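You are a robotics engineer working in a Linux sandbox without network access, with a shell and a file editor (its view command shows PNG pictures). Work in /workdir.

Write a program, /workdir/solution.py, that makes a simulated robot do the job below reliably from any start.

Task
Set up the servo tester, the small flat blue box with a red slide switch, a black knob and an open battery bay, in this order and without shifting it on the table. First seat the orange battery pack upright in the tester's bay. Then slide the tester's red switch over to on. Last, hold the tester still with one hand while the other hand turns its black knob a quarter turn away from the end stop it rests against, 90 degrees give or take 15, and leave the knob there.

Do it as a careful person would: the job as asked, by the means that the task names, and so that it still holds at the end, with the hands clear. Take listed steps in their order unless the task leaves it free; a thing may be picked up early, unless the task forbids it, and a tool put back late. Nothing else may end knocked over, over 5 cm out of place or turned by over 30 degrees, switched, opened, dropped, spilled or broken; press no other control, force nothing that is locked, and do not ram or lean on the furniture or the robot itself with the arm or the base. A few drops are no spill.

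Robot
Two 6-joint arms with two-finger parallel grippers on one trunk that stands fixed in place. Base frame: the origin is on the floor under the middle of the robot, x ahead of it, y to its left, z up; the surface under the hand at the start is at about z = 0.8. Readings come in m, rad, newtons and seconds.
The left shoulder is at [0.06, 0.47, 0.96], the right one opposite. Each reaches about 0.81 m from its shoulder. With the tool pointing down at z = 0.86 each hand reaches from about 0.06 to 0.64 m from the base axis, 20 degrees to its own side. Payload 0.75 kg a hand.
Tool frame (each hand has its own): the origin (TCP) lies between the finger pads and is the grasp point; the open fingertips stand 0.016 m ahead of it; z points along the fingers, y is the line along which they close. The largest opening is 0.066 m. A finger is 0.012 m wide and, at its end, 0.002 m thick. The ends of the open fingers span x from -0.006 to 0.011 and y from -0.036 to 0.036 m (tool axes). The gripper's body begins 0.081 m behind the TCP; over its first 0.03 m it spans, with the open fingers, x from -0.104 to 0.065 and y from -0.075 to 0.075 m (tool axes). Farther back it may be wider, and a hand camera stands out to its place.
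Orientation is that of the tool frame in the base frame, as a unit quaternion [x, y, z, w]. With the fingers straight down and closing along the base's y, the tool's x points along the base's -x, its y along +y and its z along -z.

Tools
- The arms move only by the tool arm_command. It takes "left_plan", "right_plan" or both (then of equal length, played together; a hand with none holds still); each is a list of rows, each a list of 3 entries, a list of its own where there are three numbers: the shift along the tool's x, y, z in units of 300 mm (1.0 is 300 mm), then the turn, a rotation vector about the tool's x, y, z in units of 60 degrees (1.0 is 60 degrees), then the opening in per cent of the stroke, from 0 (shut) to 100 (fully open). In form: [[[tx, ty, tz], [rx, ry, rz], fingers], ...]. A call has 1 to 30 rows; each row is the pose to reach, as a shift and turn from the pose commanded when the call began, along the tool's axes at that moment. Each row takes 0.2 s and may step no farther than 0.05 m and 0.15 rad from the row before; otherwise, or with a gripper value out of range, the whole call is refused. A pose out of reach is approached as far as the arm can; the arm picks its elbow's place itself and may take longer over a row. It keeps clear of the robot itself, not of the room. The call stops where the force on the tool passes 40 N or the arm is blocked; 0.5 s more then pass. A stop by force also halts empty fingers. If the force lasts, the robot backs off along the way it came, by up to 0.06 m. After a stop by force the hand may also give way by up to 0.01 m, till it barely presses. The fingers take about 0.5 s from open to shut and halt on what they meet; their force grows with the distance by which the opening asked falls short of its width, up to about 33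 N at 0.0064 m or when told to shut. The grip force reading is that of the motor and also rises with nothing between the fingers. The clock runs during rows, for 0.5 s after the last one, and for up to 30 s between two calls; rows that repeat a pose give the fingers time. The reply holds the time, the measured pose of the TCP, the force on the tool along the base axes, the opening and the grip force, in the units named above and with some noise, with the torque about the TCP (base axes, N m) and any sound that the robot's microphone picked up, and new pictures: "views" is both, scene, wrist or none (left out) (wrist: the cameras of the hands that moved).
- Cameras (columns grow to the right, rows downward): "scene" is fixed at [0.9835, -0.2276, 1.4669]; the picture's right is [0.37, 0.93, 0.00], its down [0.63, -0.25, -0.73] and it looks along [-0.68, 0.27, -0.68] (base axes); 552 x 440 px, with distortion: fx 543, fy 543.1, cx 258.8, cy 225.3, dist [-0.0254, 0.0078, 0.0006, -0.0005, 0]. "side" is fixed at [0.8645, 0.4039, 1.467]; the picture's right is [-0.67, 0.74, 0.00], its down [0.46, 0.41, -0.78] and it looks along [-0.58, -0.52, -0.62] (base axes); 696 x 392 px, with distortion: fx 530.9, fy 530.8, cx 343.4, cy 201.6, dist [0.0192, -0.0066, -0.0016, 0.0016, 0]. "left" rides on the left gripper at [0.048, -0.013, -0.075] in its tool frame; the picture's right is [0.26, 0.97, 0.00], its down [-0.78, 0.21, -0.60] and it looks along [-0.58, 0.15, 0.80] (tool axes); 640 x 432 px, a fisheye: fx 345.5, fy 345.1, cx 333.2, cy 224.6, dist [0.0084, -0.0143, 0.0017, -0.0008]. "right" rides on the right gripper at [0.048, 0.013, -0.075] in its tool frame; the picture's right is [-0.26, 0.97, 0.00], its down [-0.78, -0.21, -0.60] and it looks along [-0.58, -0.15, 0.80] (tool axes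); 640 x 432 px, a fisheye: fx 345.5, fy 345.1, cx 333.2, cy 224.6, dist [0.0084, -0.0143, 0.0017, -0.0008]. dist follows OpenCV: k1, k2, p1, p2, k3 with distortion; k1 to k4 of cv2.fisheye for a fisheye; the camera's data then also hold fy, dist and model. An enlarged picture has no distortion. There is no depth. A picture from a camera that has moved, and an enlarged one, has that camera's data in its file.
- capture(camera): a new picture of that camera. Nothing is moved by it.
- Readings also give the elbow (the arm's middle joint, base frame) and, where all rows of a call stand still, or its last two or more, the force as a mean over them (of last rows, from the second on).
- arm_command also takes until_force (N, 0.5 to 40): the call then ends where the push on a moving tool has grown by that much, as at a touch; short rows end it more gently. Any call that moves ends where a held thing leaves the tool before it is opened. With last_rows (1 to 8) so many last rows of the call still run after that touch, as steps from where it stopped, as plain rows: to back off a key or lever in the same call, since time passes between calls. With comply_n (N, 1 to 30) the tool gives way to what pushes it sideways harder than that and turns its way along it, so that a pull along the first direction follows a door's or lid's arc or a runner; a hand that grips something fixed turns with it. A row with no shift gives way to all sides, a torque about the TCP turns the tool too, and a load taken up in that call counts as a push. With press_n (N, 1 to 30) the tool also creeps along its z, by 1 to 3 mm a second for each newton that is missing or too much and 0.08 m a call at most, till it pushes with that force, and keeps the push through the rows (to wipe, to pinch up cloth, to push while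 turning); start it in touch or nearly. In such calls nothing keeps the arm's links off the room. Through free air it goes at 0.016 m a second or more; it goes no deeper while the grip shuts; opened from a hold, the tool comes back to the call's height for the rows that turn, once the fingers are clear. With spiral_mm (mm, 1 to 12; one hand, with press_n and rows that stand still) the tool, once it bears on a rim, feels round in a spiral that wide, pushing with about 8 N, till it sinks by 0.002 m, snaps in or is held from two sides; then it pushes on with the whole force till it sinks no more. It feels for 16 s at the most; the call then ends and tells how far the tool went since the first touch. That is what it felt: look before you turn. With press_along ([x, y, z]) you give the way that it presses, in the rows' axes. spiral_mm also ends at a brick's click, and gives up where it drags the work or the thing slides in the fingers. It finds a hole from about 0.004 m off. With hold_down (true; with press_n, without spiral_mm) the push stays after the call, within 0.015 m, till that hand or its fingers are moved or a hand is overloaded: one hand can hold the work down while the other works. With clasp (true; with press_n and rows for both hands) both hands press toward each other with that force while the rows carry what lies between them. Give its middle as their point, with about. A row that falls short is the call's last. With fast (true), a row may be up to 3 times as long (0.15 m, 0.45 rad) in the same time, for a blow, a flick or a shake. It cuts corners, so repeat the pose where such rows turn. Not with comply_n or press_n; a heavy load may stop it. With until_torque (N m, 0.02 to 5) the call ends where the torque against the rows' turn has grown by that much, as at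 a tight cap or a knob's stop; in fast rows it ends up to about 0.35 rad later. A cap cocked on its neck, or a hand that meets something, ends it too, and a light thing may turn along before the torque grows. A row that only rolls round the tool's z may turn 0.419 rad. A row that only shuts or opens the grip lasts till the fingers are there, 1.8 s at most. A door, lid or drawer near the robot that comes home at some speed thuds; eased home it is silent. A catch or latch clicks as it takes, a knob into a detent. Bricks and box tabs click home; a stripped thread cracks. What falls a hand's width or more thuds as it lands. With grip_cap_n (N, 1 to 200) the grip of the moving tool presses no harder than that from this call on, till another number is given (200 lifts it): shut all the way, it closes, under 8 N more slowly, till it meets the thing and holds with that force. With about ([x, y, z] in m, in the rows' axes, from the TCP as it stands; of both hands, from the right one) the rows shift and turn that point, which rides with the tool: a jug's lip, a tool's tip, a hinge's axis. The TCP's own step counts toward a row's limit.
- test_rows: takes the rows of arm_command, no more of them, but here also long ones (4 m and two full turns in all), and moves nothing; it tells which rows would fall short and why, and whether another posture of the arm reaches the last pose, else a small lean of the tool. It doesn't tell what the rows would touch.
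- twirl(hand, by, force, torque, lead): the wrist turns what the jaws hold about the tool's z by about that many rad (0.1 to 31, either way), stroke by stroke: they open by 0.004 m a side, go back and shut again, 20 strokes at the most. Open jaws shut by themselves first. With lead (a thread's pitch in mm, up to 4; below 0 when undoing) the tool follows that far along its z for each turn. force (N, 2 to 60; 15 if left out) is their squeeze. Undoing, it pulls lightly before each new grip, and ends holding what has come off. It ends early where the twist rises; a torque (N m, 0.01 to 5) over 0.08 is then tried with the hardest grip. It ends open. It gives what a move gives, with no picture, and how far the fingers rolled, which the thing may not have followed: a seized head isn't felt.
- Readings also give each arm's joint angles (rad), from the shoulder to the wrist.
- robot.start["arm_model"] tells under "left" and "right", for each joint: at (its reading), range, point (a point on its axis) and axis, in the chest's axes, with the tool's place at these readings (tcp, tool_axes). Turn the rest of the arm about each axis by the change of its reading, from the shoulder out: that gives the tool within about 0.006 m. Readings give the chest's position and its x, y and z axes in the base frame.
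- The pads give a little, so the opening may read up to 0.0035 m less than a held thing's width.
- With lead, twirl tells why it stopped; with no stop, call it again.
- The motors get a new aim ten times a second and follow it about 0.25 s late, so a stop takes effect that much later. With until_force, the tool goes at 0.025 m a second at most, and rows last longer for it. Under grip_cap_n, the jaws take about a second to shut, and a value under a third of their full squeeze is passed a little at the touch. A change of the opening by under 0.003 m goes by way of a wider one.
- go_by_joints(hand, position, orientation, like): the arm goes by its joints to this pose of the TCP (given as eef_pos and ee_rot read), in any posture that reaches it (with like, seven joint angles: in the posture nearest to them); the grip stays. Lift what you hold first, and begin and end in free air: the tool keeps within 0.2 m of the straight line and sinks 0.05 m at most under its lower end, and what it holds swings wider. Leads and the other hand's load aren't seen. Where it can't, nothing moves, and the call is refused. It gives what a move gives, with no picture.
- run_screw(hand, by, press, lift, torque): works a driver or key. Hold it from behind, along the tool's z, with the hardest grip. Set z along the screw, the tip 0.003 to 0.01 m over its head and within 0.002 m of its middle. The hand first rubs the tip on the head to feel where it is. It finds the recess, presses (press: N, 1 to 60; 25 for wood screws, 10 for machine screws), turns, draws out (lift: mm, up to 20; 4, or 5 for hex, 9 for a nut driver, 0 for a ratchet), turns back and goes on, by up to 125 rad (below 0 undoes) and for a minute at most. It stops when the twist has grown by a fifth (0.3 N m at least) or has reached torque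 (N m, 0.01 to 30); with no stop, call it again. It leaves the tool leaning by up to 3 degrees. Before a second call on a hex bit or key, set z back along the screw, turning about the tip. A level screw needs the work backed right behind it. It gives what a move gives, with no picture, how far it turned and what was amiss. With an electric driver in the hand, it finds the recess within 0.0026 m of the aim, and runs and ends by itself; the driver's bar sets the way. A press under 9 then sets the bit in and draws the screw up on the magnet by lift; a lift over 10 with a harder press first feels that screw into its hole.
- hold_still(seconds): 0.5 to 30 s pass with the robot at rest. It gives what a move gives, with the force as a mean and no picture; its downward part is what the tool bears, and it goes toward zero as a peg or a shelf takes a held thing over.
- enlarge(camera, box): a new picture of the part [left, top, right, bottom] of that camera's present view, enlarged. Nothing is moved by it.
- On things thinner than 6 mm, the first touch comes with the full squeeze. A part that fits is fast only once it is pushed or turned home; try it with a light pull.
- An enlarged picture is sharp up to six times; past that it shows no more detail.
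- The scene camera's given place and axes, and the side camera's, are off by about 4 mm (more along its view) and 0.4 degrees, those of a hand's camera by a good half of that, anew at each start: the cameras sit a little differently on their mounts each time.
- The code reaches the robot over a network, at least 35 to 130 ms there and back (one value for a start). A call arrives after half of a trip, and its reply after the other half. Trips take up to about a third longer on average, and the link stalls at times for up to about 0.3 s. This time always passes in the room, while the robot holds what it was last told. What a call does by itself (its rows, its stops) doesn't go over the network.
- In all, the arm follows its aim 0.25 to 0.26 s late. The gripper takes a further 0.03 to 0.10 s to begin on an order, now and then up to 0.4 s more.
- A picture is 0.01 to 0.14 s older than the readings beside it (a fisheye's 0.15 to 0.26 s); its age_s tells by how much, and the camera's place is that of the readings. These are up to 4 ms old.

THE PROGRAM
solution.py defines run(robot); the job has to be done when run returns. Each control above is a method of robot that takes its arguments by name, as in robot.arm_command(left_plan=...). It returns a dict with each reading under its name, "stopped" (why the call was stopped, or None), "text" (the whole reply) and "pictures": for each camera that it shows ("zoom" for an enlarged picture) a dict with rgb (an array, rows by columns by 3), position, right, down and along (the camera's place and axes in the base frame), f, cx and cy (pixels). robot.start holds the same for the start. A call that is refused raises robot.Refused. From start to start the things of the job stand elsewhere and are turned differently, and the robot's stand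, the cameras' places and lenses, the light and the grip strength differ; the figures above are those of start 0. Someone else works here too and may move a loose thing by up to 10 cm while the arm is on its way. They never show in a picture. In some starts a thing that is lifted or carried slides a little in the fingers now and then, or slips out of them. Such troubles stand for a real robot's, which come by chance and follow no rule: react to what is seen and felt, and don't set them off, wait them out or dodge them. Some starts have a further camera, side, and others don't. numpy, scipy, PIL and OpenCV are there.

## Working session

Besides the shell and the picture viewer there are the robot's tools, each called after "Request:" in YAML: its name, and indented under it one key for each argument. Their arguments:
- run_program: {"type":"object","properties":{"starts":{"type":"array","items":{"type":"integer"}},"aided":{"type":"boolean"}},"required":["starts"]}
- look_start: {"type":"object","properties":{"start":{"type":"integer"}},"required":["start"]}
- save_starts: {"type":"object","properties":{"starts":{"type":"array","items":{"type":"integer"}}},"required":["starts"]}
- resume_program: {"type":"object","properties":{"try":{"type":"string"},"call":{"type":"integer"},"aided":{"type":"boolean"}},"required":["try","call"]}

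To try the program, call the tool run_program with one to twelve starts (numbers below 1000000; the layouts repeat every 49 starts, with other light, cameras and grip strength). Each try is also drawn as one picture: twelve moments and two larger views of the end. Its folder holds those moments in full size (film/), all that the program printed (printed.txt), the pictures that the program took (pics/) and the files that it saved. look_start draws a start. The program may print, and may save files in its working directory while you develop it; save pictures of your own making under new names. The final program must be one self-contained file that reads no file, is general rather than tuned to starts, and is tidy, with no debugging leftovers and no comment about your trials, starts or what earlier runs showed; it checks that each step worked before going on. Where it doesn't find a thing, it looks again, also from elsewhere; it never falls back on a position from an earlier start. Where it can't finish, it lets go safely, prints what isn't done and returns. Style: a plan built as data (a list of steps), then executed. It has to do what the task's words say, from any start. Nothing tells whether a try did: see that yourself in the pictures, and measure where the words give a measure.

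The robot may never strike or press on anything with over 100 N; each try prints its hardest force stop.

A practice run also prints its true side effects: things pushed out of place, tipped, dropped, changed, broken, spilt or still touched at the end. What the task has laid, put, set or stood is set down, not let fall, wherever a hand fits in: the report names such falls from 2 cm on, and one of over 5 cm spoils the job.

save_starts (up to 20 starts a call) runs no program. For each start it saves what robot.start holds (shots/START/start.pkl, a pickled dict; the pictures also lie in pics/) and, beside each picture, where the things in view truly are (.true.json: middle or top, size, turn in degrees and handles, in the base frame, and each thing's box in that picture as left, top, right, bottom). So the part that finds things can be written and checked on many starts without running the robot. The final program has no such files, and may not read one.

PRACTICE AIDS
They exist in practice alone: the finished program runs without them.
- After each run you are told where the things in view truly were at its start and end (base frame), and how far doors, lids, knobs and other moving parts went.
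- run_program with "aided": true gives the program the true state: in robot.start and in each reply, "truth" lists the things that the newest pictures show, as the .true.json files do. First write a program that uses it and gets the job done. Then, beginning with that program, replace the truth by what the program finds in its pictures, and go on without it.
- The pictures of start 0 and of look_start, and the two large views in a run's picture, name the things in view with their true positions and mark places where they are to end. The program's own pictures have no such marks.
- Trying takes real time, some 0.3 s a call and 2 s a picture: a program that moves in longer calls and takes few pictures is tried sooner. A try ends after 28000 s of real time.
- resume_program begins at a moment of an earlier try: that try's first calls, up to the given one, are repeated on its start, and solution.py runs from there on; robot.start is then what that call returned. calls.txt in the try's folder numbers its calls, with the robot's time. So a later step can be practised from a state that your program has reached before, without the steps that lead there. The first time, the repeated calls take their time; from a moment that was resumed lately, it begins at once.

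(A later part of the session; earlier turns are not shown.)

```bash
cd /workdir; cat dev/arm.py
```

```text
from vision import *
# ------------------------------------------------------------------ one arm

STROKE = 66 * MM
PAD = np.array([3.5, 0, 10]) * MM           # middle of the finger pads, in the tool frame
TIP = np.array([3.5, 0, 16.3]) * MM         # middle and half size of the shut fingertips' end
TIP_HALF = np.array([4.8, 2.9, 0]) * MM
SAFE_HEIGHT = TABLE + 0.125                 # above this a hand, with or without the battery, clears everything
# Reading less command of each joint while its angle grows (first row) and while it shrinks.
JOINT_LAG = np.array([[-2, 7, 2, -2, -3, -2], [2, 46, 14, 2, 3, 2]]) * 1e-3
JOINT_STIFFNESS = np.array([136, 136, 136, 40, 40, 40])


class Trouble(Exception):
    """A step cannot go on as it was planned."""


def hand_shape(side, opening):
    """The gripper as spheres in the tool frame, from the fingertips back: rows of x, y, z and radius."""
    rows = []
    for z in (14.4, 9, 3, -5, -15, -28, -44, -64):
        back = 16.3 - z
        half = min(1.45 + 0.205 * back, 15)
        xs = np.linspace(max(-1.3 - 0.356 * back, -25) + half, 8.3 + 0.21 * back - half, 2 + (z > 5))
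        rows += [(x, sign * (opening / 2 / MM + half), z, 1.2 * half) for x in xs for sign in (-1, 1)]
    rows += [(x, y, -96, 16.5) for x in (-14, 14) for y in np.linspace(-64, 64, 7)]
    rows += [(0, 0, z, 32) for z in (-130, -165, -200)]
    rows += [(-50, 0, -128, 20), (-90, 0, -120, 31), (54, 14.5 if side == 'right' else -14.5, -83, 15)]
    return np.array(rows) * MM


def placed(poses, shape):
    return shape[:, :3] @ np.swapaxes(poses[..., :3, :3], -1, -2) + poses[..., None, :3, 3]


def raised(poses, height):
    return frame(UP * height) @ poses


def clearance(poses, shape, obstacles):
    """Least distance of the shape, at each pose, from the obstacles: pairs of a pose and a box."""
    result = np.full(poses.shape[:-2], np.inf)
    for pose, box in obstacles:
        beyond = np.abs(placed(inv(pose) @ poses, shape) - box.mean(0)) - (box[1] - box[0]) / 2
        distance = np.sqrt((np.maximum(beyond, 0) ** 2) @ np.ones(3))
        result = np.minimum(result, (distance - shape[:, 3]).min(-1))
    return result


def line(start, goal, step=25 * MM):
    """Poses along a straight move, closer together toward its ends."""
    distance, angle = gap(start, goal)
    count = int(1.5 * max(distance / step, angle / 0.11) + min(distance / (5 * MM), 2)) + 2
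    return [blend(start, goal, s) for s in (1 - np.cos(np.linspace(0, np.pi, count + 1)[1:])) / 2]


class Linkage:
    """Kinematics in six angles: waist, shoulder, elbow bend, forearm roll, wrist pitch, wrist roll.

    The bias holds an offset for each angle, a shift of the whole arm and a turn of the tool."""

    def __init__(self, start, side):
        model = start['arm_model'][side]
        points = np.array(model['point'])
        self.side = side
        self.shoulder = points[1] + np.round(start['chest position'], 3)
        self.upper, self.fore = norm(points[3] - points[1]), norm(points[5] - points[3])
        self.hand = norm(model['tcp'] - points[5])
        self.bias = np.zeros(12)

    def wrist(self, poses):
        return poses[..., :3, 3] - self.hand * self.flange(poses)[..., 2] - self.shoulder - self.bias[6:9]

    def flange(self, poses):
        return poses[..., :3, :3] @ turn(-self.bias[9:])

    def joints(self, poses):
        w = self.wrist(poses)
        d, out = norm(w, axis=-1), unit(w * [1, 1, 0])
        bend = np.arccos(np.clip((d * d - self.upper ** 2 - self.fore ** 2) / (2 * self.upper * self.fore), -1, 1))
        lift = np.arccos(w[..., 2] / d) - np.arcsin(np.clip(self.fore * np.sin(bend) / d, -1, 1))
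        c, s = np.cos(lift + bend)[..., None], np.sin(lift + bend)[..., None]
        M = np.stack([c * out - s * UP, np.cross(UP, out), s * out + c * UP], -2) @ self.flange(poses)
        return np.stack([np.arctan2(w[..., 1], w[..., 0]), lift, bend, np.arctan2(M[..., 1, 2], M[..., 0, 2]),
                         np.arccos(np.clip(M[..., 2, 2], -1, 1)), np.arctan2(M[..., 2, 1], -M[..., 2, 0])],
                        -1) - self.bias[:6]

    def forward(self, q):
        q = q + self.bias[:6]
        upper = turn(UP * q[0]) @ turn([0, q[1], 0])
        fore = upper @ turn([0, q[2], 0])
        R = fore @ Rotation.from_euler('ZYZ', q[3:]).as_matrix()
        reach = self.upper * upper[:, 2] + self.fore * fore[:, 2] + self.hand * R[:, 2]
        return frame(self.shoulder + self.bias[6:9] + reach, R @ turn(self.bias[9:]))

    def jacobian(self, q):
        T = self.forward(q)
        nudged = [self.forward(q + step) for step in np.eye(6) * 1e-5]
        return np.array([np.r_[U[:3, 3] - T[:3, 3], rotvec(U[:3, :3] @ T[:3, :3].T)] for U in nudged]).T / 1e-5

    def outward(self, point):
        return heading(point - self.shoulder)

    def strain(self, poses):
        """How awkward each pose is for the arm; infinite near a joint's end or a straight joint."""
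        _, lift, bend, roll, pitch, spin = np.moveaxis(self.joints(poses), -1, 0)
        tilt = np.arccos(np.clip(-poses[..., 2, 2], -1, 1))
        fine = (lift < 1.36) & (bend > 0.4) & (bend < 2.6) & (np.abs(roll) < 1.7)
        fine &= (pitch > 0.3) & (pitch < 2.05) & (np.abs(spin) < 2.75)
        cost = (tilt ** 2 + 8 * np.maximum(0.9 - bend, 0) ** 2 + 40 * np.maximum(lift - 1.25, 0) ** 2
                + 6 * np.maximum(0.6 - pitch, 0) ** 2 + 0.03 * spin ** 2)
        return np.where(fine, cost, np.inf)

    def drawn_in(self, pose):
        """The pose, drawn toward the shoulder as far as it takes to keep the elbow well bent."""
        w = self.wrist(pose)
        excess = norm(w[:2]) - np.sqrt((0.93 * (self.upper + self.fore)) ** 2 - w[2] ** 2)
        return moved(pose, -max(excess, 0) * unit(w * [1, 1, 0]))

    def vantage(self, pose):
        """Where the hand's camera overlooks what the fingers touch at the pose."""
        return self.drawn_in(raised(pose, 30 * MM) @ frame([0, 0, -60 * MM]))

    def aloft(self, pose):
        shape = hand_shape(self.side, STROKE)
        lack = SAFE_HEIGHT - (placed(pose, shape)[:, 2] - shape[:, 3]).min()
        return self.drawn_in(raised(pose, lack)) if lack > 0 else pose

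    def route(self, start, goal):
        """Poses that lead up from the start, across by the joints and down to the goal."""
        first, last = self.aloft(start), self.aloft(goal)
        a, b = self.joints(first), self.joints(last)
        distance, angle = gap(first, last)
        count = int(1.25 * max(distance / 0.04, angle / 0.12, np.abs(b - a).max() / 0.14)) + 2
        s = np.linspace(0, 1, count + 1)[1:]
        across = [self.aloft(self.forward(a + k * (b - a))) for k in s - 0.1 * np.sin(2 * np.pi * s)]
        return line(start, first) * (first is not start) + across + line(last, goal) * (last is not goal)

    @property
    def home(self):
        place = np.array([0.33, 0.76 * self.shoulder[1], 1.02])
        return frame(place, lean(self.outward(place), rad(10)))

    def spheres(self, poses, opening):
        """Hand and forearm at each pose, as rows of x, y, z and radius in the base frame."""
        shape, q = hand_shape(self.side, opening), self.joints(poses)
        wrist = self.shoulder + self.wrist(poses)
        slope = (q[..., 1] + q[..., 2])[..., None]
        back = -np.sin(slope) * unit(self.wrist(poses) * [1, 1, 0]) - np.cos(slope) * UP
        forearm = wrist[..., None, :] + back[..., None, :] * np.array([[0.05], [0.1], [0.15]])
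        centres = np.concatenate([placed(poses, shape), forearm], -2)
        radii = np.broadcast_to(np.r_[shape[:, 3], [35 * MM] * 3], centres.shape[:-1])
        return np.concatenate([centres, radii[..., None]], -1)


class Arm(Linkage):
    """Moves one arm precisely: it learns the joints' friction from the readings and their bias from its camera."""

    def __init__(self, robot, side, readings):
        super().__init__(robot.start, side)
        self.robot, self.readings = robot, readings
        self.plain = Linkage(robot.start, side)
        self.doubt = np.diag(np.repeat([0.012, 0.03, 9 * MM, 0.004], [2, 4, 3, 3]) ** 2)
        self.lag = JOINT_LAG.copy()
        self.aim, self.grip = None, STROKE
        picture = robot.start['pictures'][side]
        view = View(picture, camera_pose(picture), spread(3 * MM, rad(0.15)))
        fit([view], [Body([('finger', finger_outline(self.opening), None)], self.read)], 10 * MM)
        self.mount = inv(self.read) @ view.pose

    @property
    def read(self):
        return frame(self.readings[self.side + '_eef_pos'],
                     Rotation.from_quat(self.readings[self.side + '_ee_rot']).as_matrix())

    @property
    def q(self):
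        return self.plain.joints(self.read)

    @property
    def pose(self):
        return self.forward(self.q)

    @property
    def opening(self):
        return self.readings[self.side + '_opening']

    def bias_effect(self):
        return np.c_[self.jacobian(self.q), block_diag(np.eye(3), self.pose[:3, :3])]

    def view(self):
        """A new picture of the hand's camera, placed as well as the arm's bias is known."""
        picture = self.robot.capture(camera=self.side)['pictures'][self.side]
        self.doubt[6:, 6:] += spread(0.5 * MM, 0.003)
        effect = self.bias_effect()
        return View(picture, self.pose @ self.mount, effect @ self.doubt @ effect.T, self.pose[:3, 3])

    def learn(self, view):
        """Kalman update of the bias from a fitted view of this hand's camera."""
        gain = self.doubt @ self.bias_effect().T @ inv(view.prior_doubt)
        self.bias += gain @ view.drift()
        self.doubt += gain @ (view.doubt - view.prior_doubt) @ gain.T
        self.bias[6:9] += (view.pose @ inv(self.mount) - self.pose)[:3, 3]

    def take_aim(self):
        """Makes the commanded pose a known one, near where the arm stands."""
        self.aim = self.q - self.lag.mean(0)
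        pose = self.plain.forward(self.aim)
        self.readings.update(self.robot.go_by_joints(
            hand=self.side, position=pose[:3, 3].tolist(),
            orientation=Rotation.from_matrix(pose[:3, :3]).as_quat().tolist()))

    def send(self, aims, **options):
        """Commands the joint angles one after the other; tells whether all went through without a stop."""
        rows, at = [], self.aim
        for aim in aims:
            distance, angle = gap(self.plain.forward(at), self.plain.forward(aim))
            count = int(max(distance / 0.046, angle / 0.138, np.abs(aim - at).max() / 0.2)) + 1
            rows += [at + (aim - at) * (k + 1) / count for k in range(count)]
            at = aim
        for batch in np.array_split(rows, (len(rows) + 29) // 30):
            steps = [inv(self.plain.forward(self.aim)) @ self.plain.forward(aim) for aim in batch]
            plan = [[(D[:3, 3] / 0.3).tolist(), (rotvec(D[:3, :3]) / rad(60)).tolist(), 100 * self.grip / STROKE]
                    for D in steps]
            reply = self.robot.arm_command(**{self.side + '_plan': plan}, **options)
            self.readings.update(reply)
            if reply['stopped'] or 'reach' in reply['text']: note('   !!', self.side, reply['stopped'], [l for l in reply['text'].split('\n') if 'reach' in l])  #DBG
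            self.aim = self.q if reply['stopped'] else batch[-1]
            if reply['stopped']:
                return False
        return True

    def follow(self, poses, free=True, extra=np.zeros(6)):
        """Runs through the poses with each joint led by its friction, then eases the lead so that nothing creeps.

        What a move through free air misses by is learnt as the joints' lag."""
        middle, half = self.lag.mean(0), (self.lag[1] - self.lag[0]) / 2
        aims, at, way = [], self.q, np.zeros(6)
        for q in self.joints(np.array(poses)):
            before, way = way, np.where(np.abs(q - at) > 4e-4, np.sign(q - at), way)
            if np.abs((way - before) * half).max() > 5e-3:
                aims.append(at - middle + way * half + extra)
            aims.append(q - middle + way * half + extra)
            at = q
        done = self.send(aims + aims[-1:] * 2 + [at - middle + extra])
        if done and free:
            self.lag += np.clip(self.q - at, -0.02, 0.02) * [way > 0, way < 0]
            self.lag[1] = np.maximum(self.lag[1], self.lag[0] + 1e-3)
        note('   %5.1f %s n%2d way %s miss %s mm %s lag %s' % (self.readings['clock'], self.side[0], len(aims), ''.join('-0+'[int(w) + 1] for w in way), np.round((self.q - at) * 1e3).astype(int), np.round((self.pose - poses[-1])[:3, 3] * 1e3, 1), np.round(self.lag * 1e3).astype(int).T.tolist()))  #DBG
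        return done

    def move(self, goal, within=1.0, tries=5):
        """Goes straight to the goal and corrects until the fingertips are within so many metres of it."""
        for _ in range(tries):
            if self.follow(line(self.pose, goal)) and self.miss(goal) < within:
                break

    def miss(self, goal):
        return norm(carry(self.pose, TIP) - carry(goal, TIP))

    def travel(self, goal):
        if self.aim is None:
            self.take_aim()
        for _ in range(4):
            if self.follow(self.route(self.pose, goal)) and self.miss(goal) < 15 * MM:
                return
            self.take_aim()
        raise Trouble(f'the {self.side} hand does not get where it should')

    def set_grip(self, opening, force=200):
        self.grip = min(opening, STROKE)
        self.send([self.aim] * 2, grip_cap_n=force)

    def lead(self, force):
        """How far each joint's command must run ahead for the hand to press down with the force."""
        return self.jacobian(self.q)[2] * -force / JOINT_STIFFNESS

    def press(self, force):
        """Leans down on what is just under the hand, and stays so."""
        start = self.q - self.lag.mean(0)
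        start[1] = self.q[1] - self.lag[0, 1]
        self.send([start + self.lead(force) * s for s in (0, 0.2, 0.4, 0.6, 0.8, 1, 1)])
        note('   press', self.side, 'lead', np.round(self.lead(force) * 1e3), 'e', np.round((self.q - self.aim) * 1e3), self.readings[self.side + '_ft_force'])  #DBG

    def ease(self):
        """Takes off whatever the arm presses with."""
        self.send([self.q - self.lag.mean(0)])
```

```bash
cd /workdir; cat dev/plan.py
```

```text
from arm import *
# ------------------------------------------------------------------ choosing grasps and touches

LEAD = block([0, 36, 36], [20, 44, 38])     # where the plugged-in lead arches over the case
SWITCH_ON = SWITCH + [SWITCH_TRAVEL, 0, 0]
FIXTURES = [(np.eye(4), block([500, 0, 750], [2000, 2000, 100])), (np.eye(4), block([0, 0, 860], [420, 1300, 110]))]
SEAT = frame([BAY.mean(0)[0], BAY.mean(0)[1], BAY_FLOOR + PACK[1, 2]])
SEATED = PACK + SEAT[:3, 3]
KNOB_GRIP = np.r_[KNOB.mean(0)[:2], 28.5 * MM]
PACK_GRIP = np.array([0, 0, 21 * MM])
KNOB_OPENING, PACK_OPENING = 35 * MM, 48 * MM
HOVER = 20 * MM
SHORT = 2.5 * MM                            # a press begins this far above what it presses on
APART = 12 * MM                             # least room between the two arms

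Carry = namedtuple('Carry', 'arm grasp width goal')
Turn = namedtuple('Turn', 'arm start stroke holder hold')


def tool_at(point, axes, tool_point=PAD):
    """Tool poses that put a point of the tool on a point in the room."""
    poses = np.tile(np.eye(4), np.broadcast_shapes(np.shape(point)[:-1], axes.shape[:-2]) + (1, 1))
    poses[..., :3, :3], poses[..., :3, 3] = axes, point - (axes @ np.asarray(tool_point)[..., None])[..., 0]
    return poses


def obstacles_on(tester, *boxes):
    return [(tester, box) for box in (LEAD, *boxes)] + FIXTURES


def pose_cost(arm, poses, opening, obstacles, wanted, least=2 * MM):
    """Strain at the poses and just above them, plus a price for scant room."""
    cost = np.maximum(arm.strain(poses), arm.strain(raised(poses, HOVER)))
    live = np.isfinite(cost)
    room = clearance(poses[live], hand_shape(arm.side, opening), obstacles)
    cost[live] += np.where(room < least, np.inf, 3 * np.maximum(1 - room / wanted, 0) ** 2)
    return cost


def entry(arm, pose):
    """Poses on the hand's way from its vantage to just above the pose."""
    return np.array([blend(arm.vantage(pose), raised(pose, HOVER), s) for s in np.linspace(0, 1, 5)])


def can_enter(arm, pose, opening, tester):
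    way = np.concatenate([[arm.aloft(arm.vantage(pose))], entry(arm, pose), [raised(pose, HOVER / 2)]])
    room = clearance(way, hand_shape(arm.side, opening), [(tester, SEATED), (tester, LEAD)])
    return room[:2].min() > 12 * MM and room.min() > 0 and np.isfinite(arm.strain(way)).all()


def pack_grasps():
    """Tool poses in the battery's frame, and the width that each grips."""
    axes = np.array([lean(rad(azimuth), rad(tilt)) for azimuth in (0, 90, 180, 270) for tilt in range(-90, 91, 6)])
    return tool_at(PACK_GRIP, axes), np.abs(axes[:, :, 1]) @ (PACK[1] - PACK[0])


def seats(tester):
    return np.array([tester @ SEAT @ frame(R=turn(UP * yaw)) for yaw in (0, np.pi)])


def plan_carry(arms, tester, pack, spots):
    """The first of the fewest, easiest moves that take the battery to its seat, by way of the spots."""
    grasps, widths = pack_grasps()
    rests = [(PACK[1, 2], np.eye(3))]
    if pack[2, 2] < 0.7:
        level = np.abs(pack[2, :3]).argmax()
        rests.append((PACK[1, level], turn([np.pi / 2, 0, 0] if level else [0, np.pi / 2, 0])))
    places = np.array([pack, *seats(tester)] + [frame([x, y, TABLE + height], turn(UP * rad(yaw)) @ R) for x, y in spots
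                                                for height, R in rests for yaw in range(0, 360, 15)])
    obstacles = [(tester, box) for box in (LEAD, BAY, CASE, KNOB, SWITCH)] + FIXTURES[1:]
    cost = np.zeros((len(places), len(arms), len(grasps)))
    for k, arm in enumerate(arms):
        poses = places[:, None] @ grasps
        cost[:, k] = pose_cost(arm, poses, PACK_OPENING, obstacles, 12 * MM, 2 * MM)
        cost[:, k] += np.where(clearance(poses, hand_shape(arm.side, PACK_OPENING), FIXTURES[:1]) < MM, np.inf, 0)
        cost[1:3, k] = np.maximum(cost[1:3, k], arm.strain(raised(poses[1:3], 40 * MM))) * 1.5
    cost = cost.reshape(len(places), -1)
    to_go = np.full(len(places), np.inf)
    to_go[1:3] = 0
    for _ in range(3):
        onward = cost + to_go[:, None]
        to_go[3:] = (cost[3:] + onward.min(0)).min(1) + 2.0
    total = cost[0] + (cost + to_go[:, None])
    place, choice = np.unravel_index(total.argmin(), total.shape)
    if not np.isfinite(total[place, choice]):
        raise Trouble('no hand can bring the battery pack from where it is to the bay')
    k, g = divmod(choice, len(grasps))
    note('carry cost %.1f' % total.min(), describe(arms[k], pack @ grasps[g]), '>', describe(arms[k], places[place] @ grasps[g]), 'width', widths[g], 'seat' if place < 3 else places[place][:2, 3])  #DBG
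    return Carry(arms[k], grasps[g], widths[g], places[place]), place < 3


def touches(arm, points):
    """Tool poses that hold the shut fingertips' lowest edge just over each point, and a price for each lean."""
    azimuth = arm.outward(points.mean(0))
    leans = list(itertools.product(range(-75, 76, 15), (10, 20, 30, 40, 48, 54, 60), (-80, -40, -20, 0, 20, 40, 80)))
    axes = np.array([lean(azimuth + rad(a), rad(tilt)) @ turn(UP * rad(roll)) for a, tilt, roll in leans])
    lowest = TIP + TIP_HALF * np.clip(-4 * axes[:, 2], -1, 1)
    price = np.array([0.3 * (a / 60) ** 2 + 0.3 * (roll / 80) ** 2 for a, _, roll in leans])
    return tool_at(points[:, None] + UP * SHORT, axes, lowest), price


def plan_slide(arms, tester, at):
    """The hand and its pose for pressing on the switch's cap, where it now is, and drawing it to on."""
    top = np.r_[SWITCH.mean(0)[:2], SWITCH[1, 2]]
    options = []
    for arm in arms:
        poses, price = touches(arm, carry(tester, top + np.outer([at, SWITCH_TRAVEL], [1, 0, 0])))
        cost = pose_cost(arm, poses, 0, obstacles_on(tester, BAY, SEATED, KNOB, CASE), 12 * MM).max(0) + price
        options += [(c, arm, pose) for c, pose in zip(cost, poses[0]) if np.isfinite(c)]
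    for cost, arm, pose in sorted(options, key=lambda option: option[0]):
        if can_enter(arm, pose, 0, tester):
            note('slide cost %.1f' % cost, describe(arm, pose))  #DBG
            return arm, pose
    raise Trouble('no hand can reach the switch')


def hold_options(arm, tester):
    """Costs and tool poses, cheapest first, for pressing on the top panel or on a corner of the bay's rim."""
    points = np.array([(x, y, PANEL / MM) for x in np.linspace(-58, 58, 15) for y in np.linspace(-39, 39, 12)]) * MM
    spots, dot = tool_at(carry(tester, points), np.eye(3), np.zeros(3)), np.zeros((1, 4))
    price = 0.3 * ((points[:, :2] / CASE[1, :2]) ** 4).sum(1) + (clearance(spots, dot, [(tester, DISPLAY)]) < 4 * MM)
    free = clearance(spots, dot, obstacles_on(tester, BAY, KNOB, SWITCH_ON)) > 8 * MM
    rim = corners(BAY + np.outer([1, -1], [2.2 * MM, 2.2 * MM, 0]))[1::2]
    poses, lean_price = touches(arm, carry(tester, np.vstack([points[free], rim])))
    cost = pose_cost(arm, poses, 0, obstacles_on(tester, KNOB, SWITCH_ON), 10 * MM, 3 * MM)
    cost += np.r_[price[free], np.full(len(rim), 1.2)][:, None] + lean_price
    poses, cost, shape = poses[np.isfinite(cost)], cost[np.isfinite(cost)], hand_shape(arm.side, 0)
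    room = np.minimum(clearance(poses, shape, [(tester, BAY), (tester, SEATED)]),
                      clearance(poses, shape[12:], [(tester, CASE)]) + 2 * MM)
    cost += np.where(room < 0, np.inf, 1.5 * np.maximum(1 - room / (8 * MM), 0) ** 2)
    order = np.argsort(cost)[:np.isfinite(cost).sum()]
    return cost[order], poses[order]


def swung(pose, pivot, angle, count):
    """Poses from the given one on, turned about an upright axis by up to the angle."""
    return np.array([moved(pose, spin=UP * angle * s, pivot=pivot) for s in np.linspace(0, 1, count)])


def knob_options(arm, tester, angle):
    """Unlike ways, cheapest first, to turn the knob in equal strokes: cost, first pose and angle of a stroke."""
    point, step = carry(tester, KNOB_GRIP), rad(7.5)
    leans = list(itertools.product(range(-24, 53, 4), range(-24, 25, 8)))
    azimuths = arm.outward(point) + np.sign(angle) * step * np.arange(-22, 23)
    grid = tool_at(point, turn(np.outer(azimuths, UP)) @ np.array(
        [[turn([rad(bank), 0, 0]) @ lean(0, rad(tilt))] for tilt, bank in leans]))
    cost = pose_cost(arm, grid, KNOB_OPENING, obstacles_on(tester, BAY, SEATED, SWITCH_ON), 10 * MM)
    cost += [[0.8 * (bank / 16) ** 2] for _, bank in leans]
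    options = []
    for span in (12, 6, 4, 3, 2):
        worst = np.lib.stride_tricks.sliding_window_view(cost, span + 1, 1).max(2)
        worst += 0.7 * (np.ceil(abs(angle) / (span * step) - 0.05) - 1)
        for _ in range(25):
            i, j = np.unravel_index(worst.argmin(), worst.shape)
            if np.isfinite(worst[i, j]):
                options.append((worst[i, j], grid[i, j], np.sign(angle) * span * step))
                worst[np.abs(grid[:, :-span] - grid[i, j]).max((2, 3)) < 0.2] = np.inf
    return sorted(options, key=lambda option: option[0])


def separation(swept, candidates):
    """Least distance between a set of spheres and each of the candidates' sets."""
    swept = swept.reshape(-1, 4)
    distance = cdist(candidates[..., :3].reshape(-1, 3), swept[:, :3]) - swept[:, 3]
    return (distance.min(1).reshape(candidates.shape[:2]) - candidates[..., 3]).min(1)


def plan_turn(arms, tester, angle):
    """The easiest pairing of one hand turning the knob with the other hand holding the tester down."""
    best = np.inf, None
    for arm, other in (arms, arms[::-1]):
        options = knob_options(arm, tester, angle)
        if not options:
            continue
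        hold_cost, holds = hold_options(other, tester)
        if not len(holds):
            continue
        bulk = other.spheres(holds, 0)
        for cost, start, stroke in options:
            if cost + hold_cost[0] > best[0] or not can_enter(arm, start, KNOB_OPENING, tester):
                continue
            arc = swung(start, carry(tester, KNOB_GRIP), stroke, 5)
            way_in = np.concatenate([arm.route(arm.home, arm.vantage(start))[-2::-3], entry(arm, start)[::2]])
            swept = arm.spheres(np.concatenate([arc, raised(arc[::2], HOVER), way_in]), KNOB_OPENING)
            for batch in np.array_split(np.arange(len(holds)), len(holds) // 100 + 1):
                batch = batch[cost + hold_cost[batch] < best[0]]
                if len(batch):
                    batch = batch[separation(swept[[0, 4], -23:], bulk[batch, -23:]) > APART]
                if len(batch):
                    apart = separation(swept, bulk[batch])
                    total = cost + hold_cost[batch] + 4 * np.maximum(1 - apart / (3 * APART), 0) ** 2
                    for k in np.argsort(total):
                        if total[k] < best[0] and apart[k] > APART and can_enter(other, holds[batch[k]], 0, tester):
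                            best = total[k], Turn(arm, start, stroke, other, holds[batch[k]])
    if best[1] is None:
        raise Trouble('the two hands cannot both reach the tester')
    note('turn cost %.1f' % best[0], describe(best[1].arm, best[1].start), round(np.degrees(best[1].stroke)), 'hold', describe(best[1].holder, best[1].hold), np.round(carry(inv(tester) @ best[1].hold, TIP) * 1e3))  #DBG
    return best[1]


def describe(arm, T):  #DBG
    q = arm.joints(T)  #DBG
    return '%s tilt%2.0f bank%3.0f bend%.2f lift%.2f' % (arm.side[0], np.degrees(np.arccos(min(1, -T[2, 2]))), np.degrees(np.arcsin(T[2, 1])), q[2], q[1])  #DBG
```

```bash
cd /workdir; cat dev/bench.py dev/job.py
```

```text
from plan import *
# ------------------------------------------------------------------ keeping track of the things

GOOD = 0.28     # least quality of a fit that is believed


class Bench:
    """What is known of the tester, its switch and the battery pack, kept up to date from pictures."""

    def __init__(self, robot):
        self.robot = robot
        pictures = robot.start['pictures']
        self.cameras = {name: View(pictures[name], camera_pose(pictures[name]))
                        for name in ('scene', 'side') if name in pictures}
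        self.tester = self.pack = None
        self.slid = 0.0

    def bodies(self, doubt=spread(0, 0)):
        return [Body(TESTER_PARTS, self.tester, doubt), Body(SWITCH_PARTS, self.tester @ frame([self.slid, 0, 0]), doubt)]

    def overview(self, name):
        return View(self.robot.capture(camera=name)['pictures'][name], self.cameras[name].pose)

    def closeups(self, point, radius, names=None):
        """Enlarged pictures of a place from the fixed cameras that have it in view."""
        views = []
        for name in names or self.cameras:
            camera = self.cameras[name]
            middle, half = camera.project(point), camera.picture['f'] * radius / norm(point - camera.pose[:3, 3])
            if camera.inside(middle):
                box = np.clip([middle - half, middle + half], 0, camera.rgb.shape[1::-1]).astype(int).ravel()
                views.append(View(self.robot.enlarge(camera=name, box=box.tolist())['pictures']['zoom'], camera.pose))
        return views

    def find_tester(self, fresh=True):
        """Finds the tester anywhere on the table, and makes the fixed cameras agree on where it is."""
        found = {}
        for name, camera in self.cameras.items():
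            rough = spot_tester(self.overview(name) if fresh else camera)
            for view in self.closeups(rough[:3, 3] + UP * PANEL, 90 * MM, [name]) if rough is not None else []:
                view = View(view.picture, view.pose, spread(4 * MM, rad(0.4)))
                tester = Body(TESTER_PARTS, rough, on_table(20 * MM, rad(10)))
                q = quality(fit([view], [tester], 10 * MM)); note('tester in', name, '%.2f' % q, show(tester.pose))  #DBG
                if q > GOOD:
                    found[name] = tester.pose, view.pose
        if not found:
            raise Trouble('the tester is not to be seen')
        poses = [tester for tester, _ in found.values()]
        self.tester = blend(poses[0], poses[-1], 0.5)
        for name, (tester, camera) in found.items():
            self.cameras[name].pose = self.tester @ inv(tester) @ camera

    def find_pack(self, fresh=True):
        """Finds the battery pack standing or lying anywhere on the table."""
        for name, camera in self.cameras.items():
            view = self.overview(name) if fresh else camera
            for place in blobs(view, is_orange(view.rgb), TABLE + 0.035, 3e-4, 5e-3):
                score, pose = fit_resting_pack(self.closeups(place, 65 * MM, [name]), place, [])
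                note('pack in', name, '%.2f' % score, show(pose))  #DBG
                if score > GOOD + 0.1:
                    self.pack = pose
                    return
        raise Trouble('the battery pack is not to be seen')

    def inspect(self, extra=()):
        """Looks at the tester closely, notes where it and its switch are, and gives the pictures."""
        views = self.closeups(self.tester[:3, 3] + UP * 35 * MM, 90 * MM)
        tester = Body(TESTER_PARTS, self.tester, on_table(4 * MM, rad(3)))
        score = quality(fit(views, [tester] + [Body([(None, None, PACK)], self.pack)], 6 * MM)[:, 0])
        note('inspect %.2f' % score, show(inv(self.tester) @ tester.pose))  #DBG
        if score < GOOD * 0.7:
            raise Trouble('the tester is not where it was')
        self.tester = tester.pose
        return views

    def measure_switch(self, views):
        options = []
        for slid in np.linspace(0, SWITCH_TRAVEL, 4):
            switch = Body(SWITCH_PARTS, self.tester @ frame([slid, 0, 0]), on_table(2 * MM, 0))
            agree = fit(views, [switch, Body([(None, None, PACK)], self.pack)], 4 * MM)[:, 0, 0].sum()
            options.append((agree, (inv(self.tester) @ switch.pose)[0, 3]))
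        agree, slid = max(options)
        note('switch', np.round(options, 4).tolist())  #DBG
        if agree < 5:
            raise Trouble('the switch is not to be seen')
        self.slid = float(np.clip(slid, 0, SWITCH_TRAVEL))

    def measure_knob(self, views):
        options = [pointer_in(view, self.tester) for view in views]
        note('pointer', [(round(c), round(np.degrees(a), 1)) for c, a in options])  #DBG
        contrast, angle = max(options)
        if contrast < 20:
            raise Trouble("the knob's pointer is not to be seen")
        return angle

    def sight(self, arm, pack_doubt=None):
        """Calibrates the arm on what its camera sees: the tester, or the battery if its doubt is given."""
        seen = arm.view()
        options = []
        for guided in (False, True):
            view = View(seen.picture, seen.pose, seen.doubt, arm.pose[:3, 3])
            bodies = self.bodies() + [Body(PACK_PARTS, self.pack, on_table(2 * MM, rad(5)) if pack_doubt is None else pack_doubt)]
            target = bodies[0 if pack_doubt is None else 2]
            apparent = search(view, target.parts, [target.pose], 27 * MM)[1] if guided else target.pose
            if apparent is not None:
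                view.pose = moved(view.pose, (target.pose - apparent)[:3, 3])
                tally = fit([view], bodies, 10 * MM)
                options.append((quality(tally[0, bodies.index(target)]), view, bodies[2].pose))
        score, view, pack = max(options, key=lambda option: option[0])
        note('sight', arm.side, [round(o[0], 2) for o in options], np.round(view.drift() * [1e3, 1e3, 1e3, 57, 57, 57], 1), 'sd', np.round(np.sqrt(np.diag(view.doubt))[:3] * 1e3, 1), 'pack', show(inv(self.pack) @ pack))  #DBG
        keep('sight', [view], self.bodies() + [Body(PACK_PARTS, pack)])  #DBG
        if score < GOOD:
            raise Trouble(f'the {arm.side} camera does not see what it should')
        arm.learn(view)
        if pack_doubt is not None:
            self.pack = pack
        return view

    def track_pack(self, arm, expected, reach):
        """Where the battery in the hand is, from the hand's camera and the fixed ones."""
        hand = arm.view()
        views = [View(hand.picture, hand.pose)] + self.closeups(expected[:3, 3] - UP * 25 * MM, 90 * MM)
        pack = Body(PACK_PARTS, expected, spread(4 * MM, rad(6)))
        tally = fit(views, [pack] + self.bodies(), reach)
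        note('track', tally[:, 0].tolist(), 'tester', tally[:, 1].tolist(), show(inv(expected) @ pack.pose), 'sd', np.round(np.sqrt(np.diag(pack.doubt)) * [1e3, 1e3, 1e3, 57, 57, 57], 1))  #DBG
        keep('track', views, [pack] + self.bodies())  #DBG
        if quality(tally[:, 0]) < GOOD:
            raise Trouble('the battery pack is not in the hand as it should be')
        self.pack = pack.pose
from bench import *
# ------------------------------------------------------------------ the job

QUARTER_TURN = rad(90)
DIAL_MIDDLE = rad(90)       # direction of the knob's pointer midway between its end stops


class Job:
    def __init__(self, robot):
        readings = dict(robot.start)
        self.arms = [Arm(robot, side, readings) for side in ('left', 'right')]
        self.bench = Bench(robot)
        self.knob_start = None
        self.turned = 0.0

    def park(self, *arms):
        for arm in arms:
            if arm.miss(arm.home) > 30 * MM:
                arm.travel(arm.home)

    def enter(self, arm, pose, opening):
        """Brings the hand to just above a pose at the tester, calibrating it on the way."""
        arm.grip = opening
        arm.travel(arm.vantage(pose))
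        self.bench.sight(arm)
        arm.move(raised(pose, HOVER))
        self.bench.sight(arm)

    def descend(self, arm, pose, within=1.0 * MM):
        arm.move(raised(pose, 9 * MM), 1.5 * within)
        arm.move(pose, within)

    def leave(self, arm, pose):
        arm.follow(line(arm.pose, raised(pose, HOVER)) + line(raised(pose, HOVER), arm.vantage(pose)), free=False)

    # ---- survey

    def survey(self):
        self.bench.find_tester(False)
        self.bench.find_pack(False)

    def surveyed(self):
        return self.bench.tester is not None and self.bench.pack is not None

    # ---- battery pack

    def spots(self):
        spots = np.array([flat(x, y, 0) for x in (0.36, 0.42, 0.48) for y in (-0.06, 0, 0.06, 0.12)])
        room = clearance(spots, np.zeros((1, 4)), [(self.bench.tester, CASE), (self.bench.tester, LEAD)])
        return spots[room > 60 * MM, :2, 3]

    def carry_pack(self):
        bench = self.bench
        move, to_seat = plan_carry(self.arms, bench.tester, bench.pack, self.spots())
        arm = move.arm
        self.park(*[other for other in self.arms if other is not arm])
        arm.grip = STROKE
        if to_seat:
            arm.travel(arm.vantage(move.goal @ move.grasp))
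            bench.sight(arm)
        self.pick(arm, move)
        self.put(arm, move, to_seat)

    def pick(self, arm, move):
        bench = self.bench
        arm.travel(arm.vantage(bench.pack @ move.grasp))
        bench.sight(arm, on_table(3 * MM, rad(5)))
        arm.move(blend(bench.pack @ move.grasp, arm.vantage(bench.pack @ move.grasp), 0.45))
        bench.sight(arm, on_table(3 * MM, rad(5)))
        arm.move(bench.pack @ move.grasp, 1.2 * MM)
        bench.sight(arm, on_table(3 * MM, rad(5)))
        if arm.miss(bench.pack @ move.grasp) > 2 * MM:
            arm.move(bench.pack @ move.grasp, 1.2 * MM)
        arm.set_grip(0)
        note('gripped', arm.opening, move.width, show(inv(bench.pack @ move.grasp) @ arm.pose))  #DBG
        if abs(arm.opening - move.width + 1.5 * MM) > 3.5 * MM:
            raise Trouble('the fingers did not close on the battery pack')

    def put(self, arm, move, to_seat):
        bench = self.bench
        depth = BAY_RIM - BAY_FLOOR if to_seat else 0
        held = inv(arm.pose) @ bench.pack
        above = raised(move.goal, depth + 22 * MM)
        arm.travel(arm.drawn_in(above @ inv(held)))
        bench.track_pack(arm, arm.pose @ held, 10 * MM)
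        held = inv(arm.pose) @ bench.pack
        arm.move(raised(move.goal, depth + 14 * MM) @ inv(held))
        above = raised(move.goal, depth + 6 * MM)
        for _ in range(3):
            arm.move(above @ inv(held), 0.8 * MM)
            bench.track_pack(arm, arm.pose @ held, 4 * MM)
            held = inv(arm.pose) @ bench.pack
            note('off', show(inv(above) @ bench.pack))  #DBG
            if norm((inv(above) @ bench.pack)[:2, 3]) < 1.0 * MM:
                break
        arm.follow(line(arm.pose, raised(move.goal, 2 * MM) @ inv(held), 8 * MM), free=False)
        note('lowered', show(inv(move.goal) @ arm.pose @ held))  #DBG
        arm.press(6)
        note('pressed', show(inv(move.goal) @ arm.pose @ held))  #DBG
        truth(self)  #DBG
        arm.ease()
        arm.set_grip(move.width + 16 * MM)
        bench.pack = arm.pose @ held
        self.leave(arm, arm.pose)

    def pack_seated(self):
        bench = self.bench
        views = bench.inspect()
        seat = min(seats(bench.tester), key=lambda seat: gap(seat, bench.pack)[1])
        pack = Body(PACK_PARTS, seat, spread([1.5 * MM, 1.5 * MM, 4 * MM], rad(3)))
        score = quality(fit(views, [pack] + bench.bodies(), 6 * MM)[:, 0])
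        note('seated? %.2f' % score, show(inv(seat) @ pack.pose))  #DBG
        keep('seated', views, [pack] + bench.bodies())  #DBG
        distance, angle = gap(seat, pack.pose)
        if score > GOOD and distance < 4 * MM and angle < rad(8):
            bench.pack = pack.pose
            bench.measure_switch(views)
            self.knob_start = bench.measure_knob(views)
            return True
        bench.find_pack()
        return False

    # ---- switch

    def slide_switch(self):
        bench = self.bench
        arm, pose = plan_slide(self.arms, bench.tester, bench.slid)
        self.park(*[other for other in self.arms if other is not arm])
        self.enter(arm, pose, 0)
        self.descend(arm, pose)
        arm.press(6)
        note('on cap', show(inv(bench.tester) @ arm.pose), show(inv(bench.tester) @ pose))  #DBG
        truth(self)  #DBG
        start, way = arm.pose, bench.tester[:3, 0]
        base = arm.aim.copy()
        for ahead in np.arange(4, 30, 3) * MM:
            dq = arm.joints(moved(start, way * ahead)) - arm.joints(start)
            arm.send([base + dq] * 2)
            gone = (arm.pose - start)[:3, 3] @ bench.tester[:3, :3]
            note('   slide', round(ahead * 1e3), np.round(gone * 1e3, 1), np.round((arm.q - arm.aim) * 1e3), arm.readings[arm.side + '_ft_force'], [l for l in arm.readings['text'].split('\n') if 'sound' in l or 'click' in l])  #DBG
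            if gone[0] > SWITCH_TRAVEL - bench.slid:
                break
        truth(self)  #DBG
        arm.ease()
        self.leave(arm, arm.pose)

    def switched_on(self):
        self.bench.measure_switch(self.bench.inspect())
        return self.bench.slid > SWITCH_TRAVEL - 1.2 * MM

    # ---- knob

    def turn_knob(self):
        bench = self.bench
        way = np.sign(wrap(DIAL_MIDDLE - self.knob_start))
        arm, start, stroke, holder, hold = plan_turn(self.arms, bench.tester, way * (QUARTER_TURN - self.turned))
        self.park(arm)
        self.enter(holder, hold, 0)
        self.descend(holder, hold)
        holder.press(6)
        note('holding', show(inv(bench.tester) @ holder.pose), show(inv(bench.tester) @ hold))  #DBG
        truth(self)  #DBG
        self.enter(arm, start, KNOB_OPENING)
        for _ in range(9):
            rest = QUARTER_TURN - self.turned
            if abs(rest) < rad(6):
                break
            self.descend(arm, start)
            arm.set_grip(0, 12)
            note('knob gripped', arm.opening, show(inv(start) @ arm.pose))  #DBG
            angle = way * np.clip(rest, -abs(stroke), abs(stroke))
            arc = swung(arm.pose, carry(bench.tester, KNOB_GRIP), angle, int(abs(angle) / rad(4)) + 2)
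            arm.follow(list(arc[1:]), free=False)
            arm.set_grip(KNOB_OPENING)
            arm.move(raised(arm.pose, HOVER))
            views = bench.inspect() + [bench.sight(arm)]
            self.turned = way * wrap(bench.measure_knob(views) - self.knob_start)
            note('turned', np.degrees(self.turned), 'holder', show(inv(hold) @ holder.pose))  #DBG
            truth(self)  #DBG
            arm.follow(list(swung(arm.pose, carry(bench.tester, KNOB_GRIP), -angle, int(abs(angle) / rad(7)) + 2)[1:]))
        self.leave(arm, start)
        self.park(arm)
        holder.ease()
        self.leave(holder, hold)
        self.park(holder)

    def knob_turned(self):
        way = np.sign(wrap(DIAL_MIDDLE - self.knob_start))
        self.turned = way * wrap(self.bench.measure_knob(self.bench.inspect()) - self.knob_start)
        return abs(self.turned - QUARTER_TURN) < rad(9)


Step = namedtuple('Step', 'name act check tries')

PLAN = [
    Step('find the tester and the battery pack', Job.survey, Job.surveyed, 1),
    Step('seat the battery pack in the bay', Job.carry_pack, Job.pack_seated, 3),
    Step('slide the switch to on', Job.slide_switch, Job.switched_on, 2),
    Step('turn the knob a quarter turn', Job.turn_knob, Job.knob_turned, 1),
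]


def run(robot):
    job = Job(robot)
    for index, step in enumerate(PLAN):
        for _ in range(step.tries):
            note('==', step.name)  #DBG
            step.act(job)
            if step.check(job):
                break
        else:
            print('Not done:', '; '.join(later.name for later in PLAN[index:]))
            return
```

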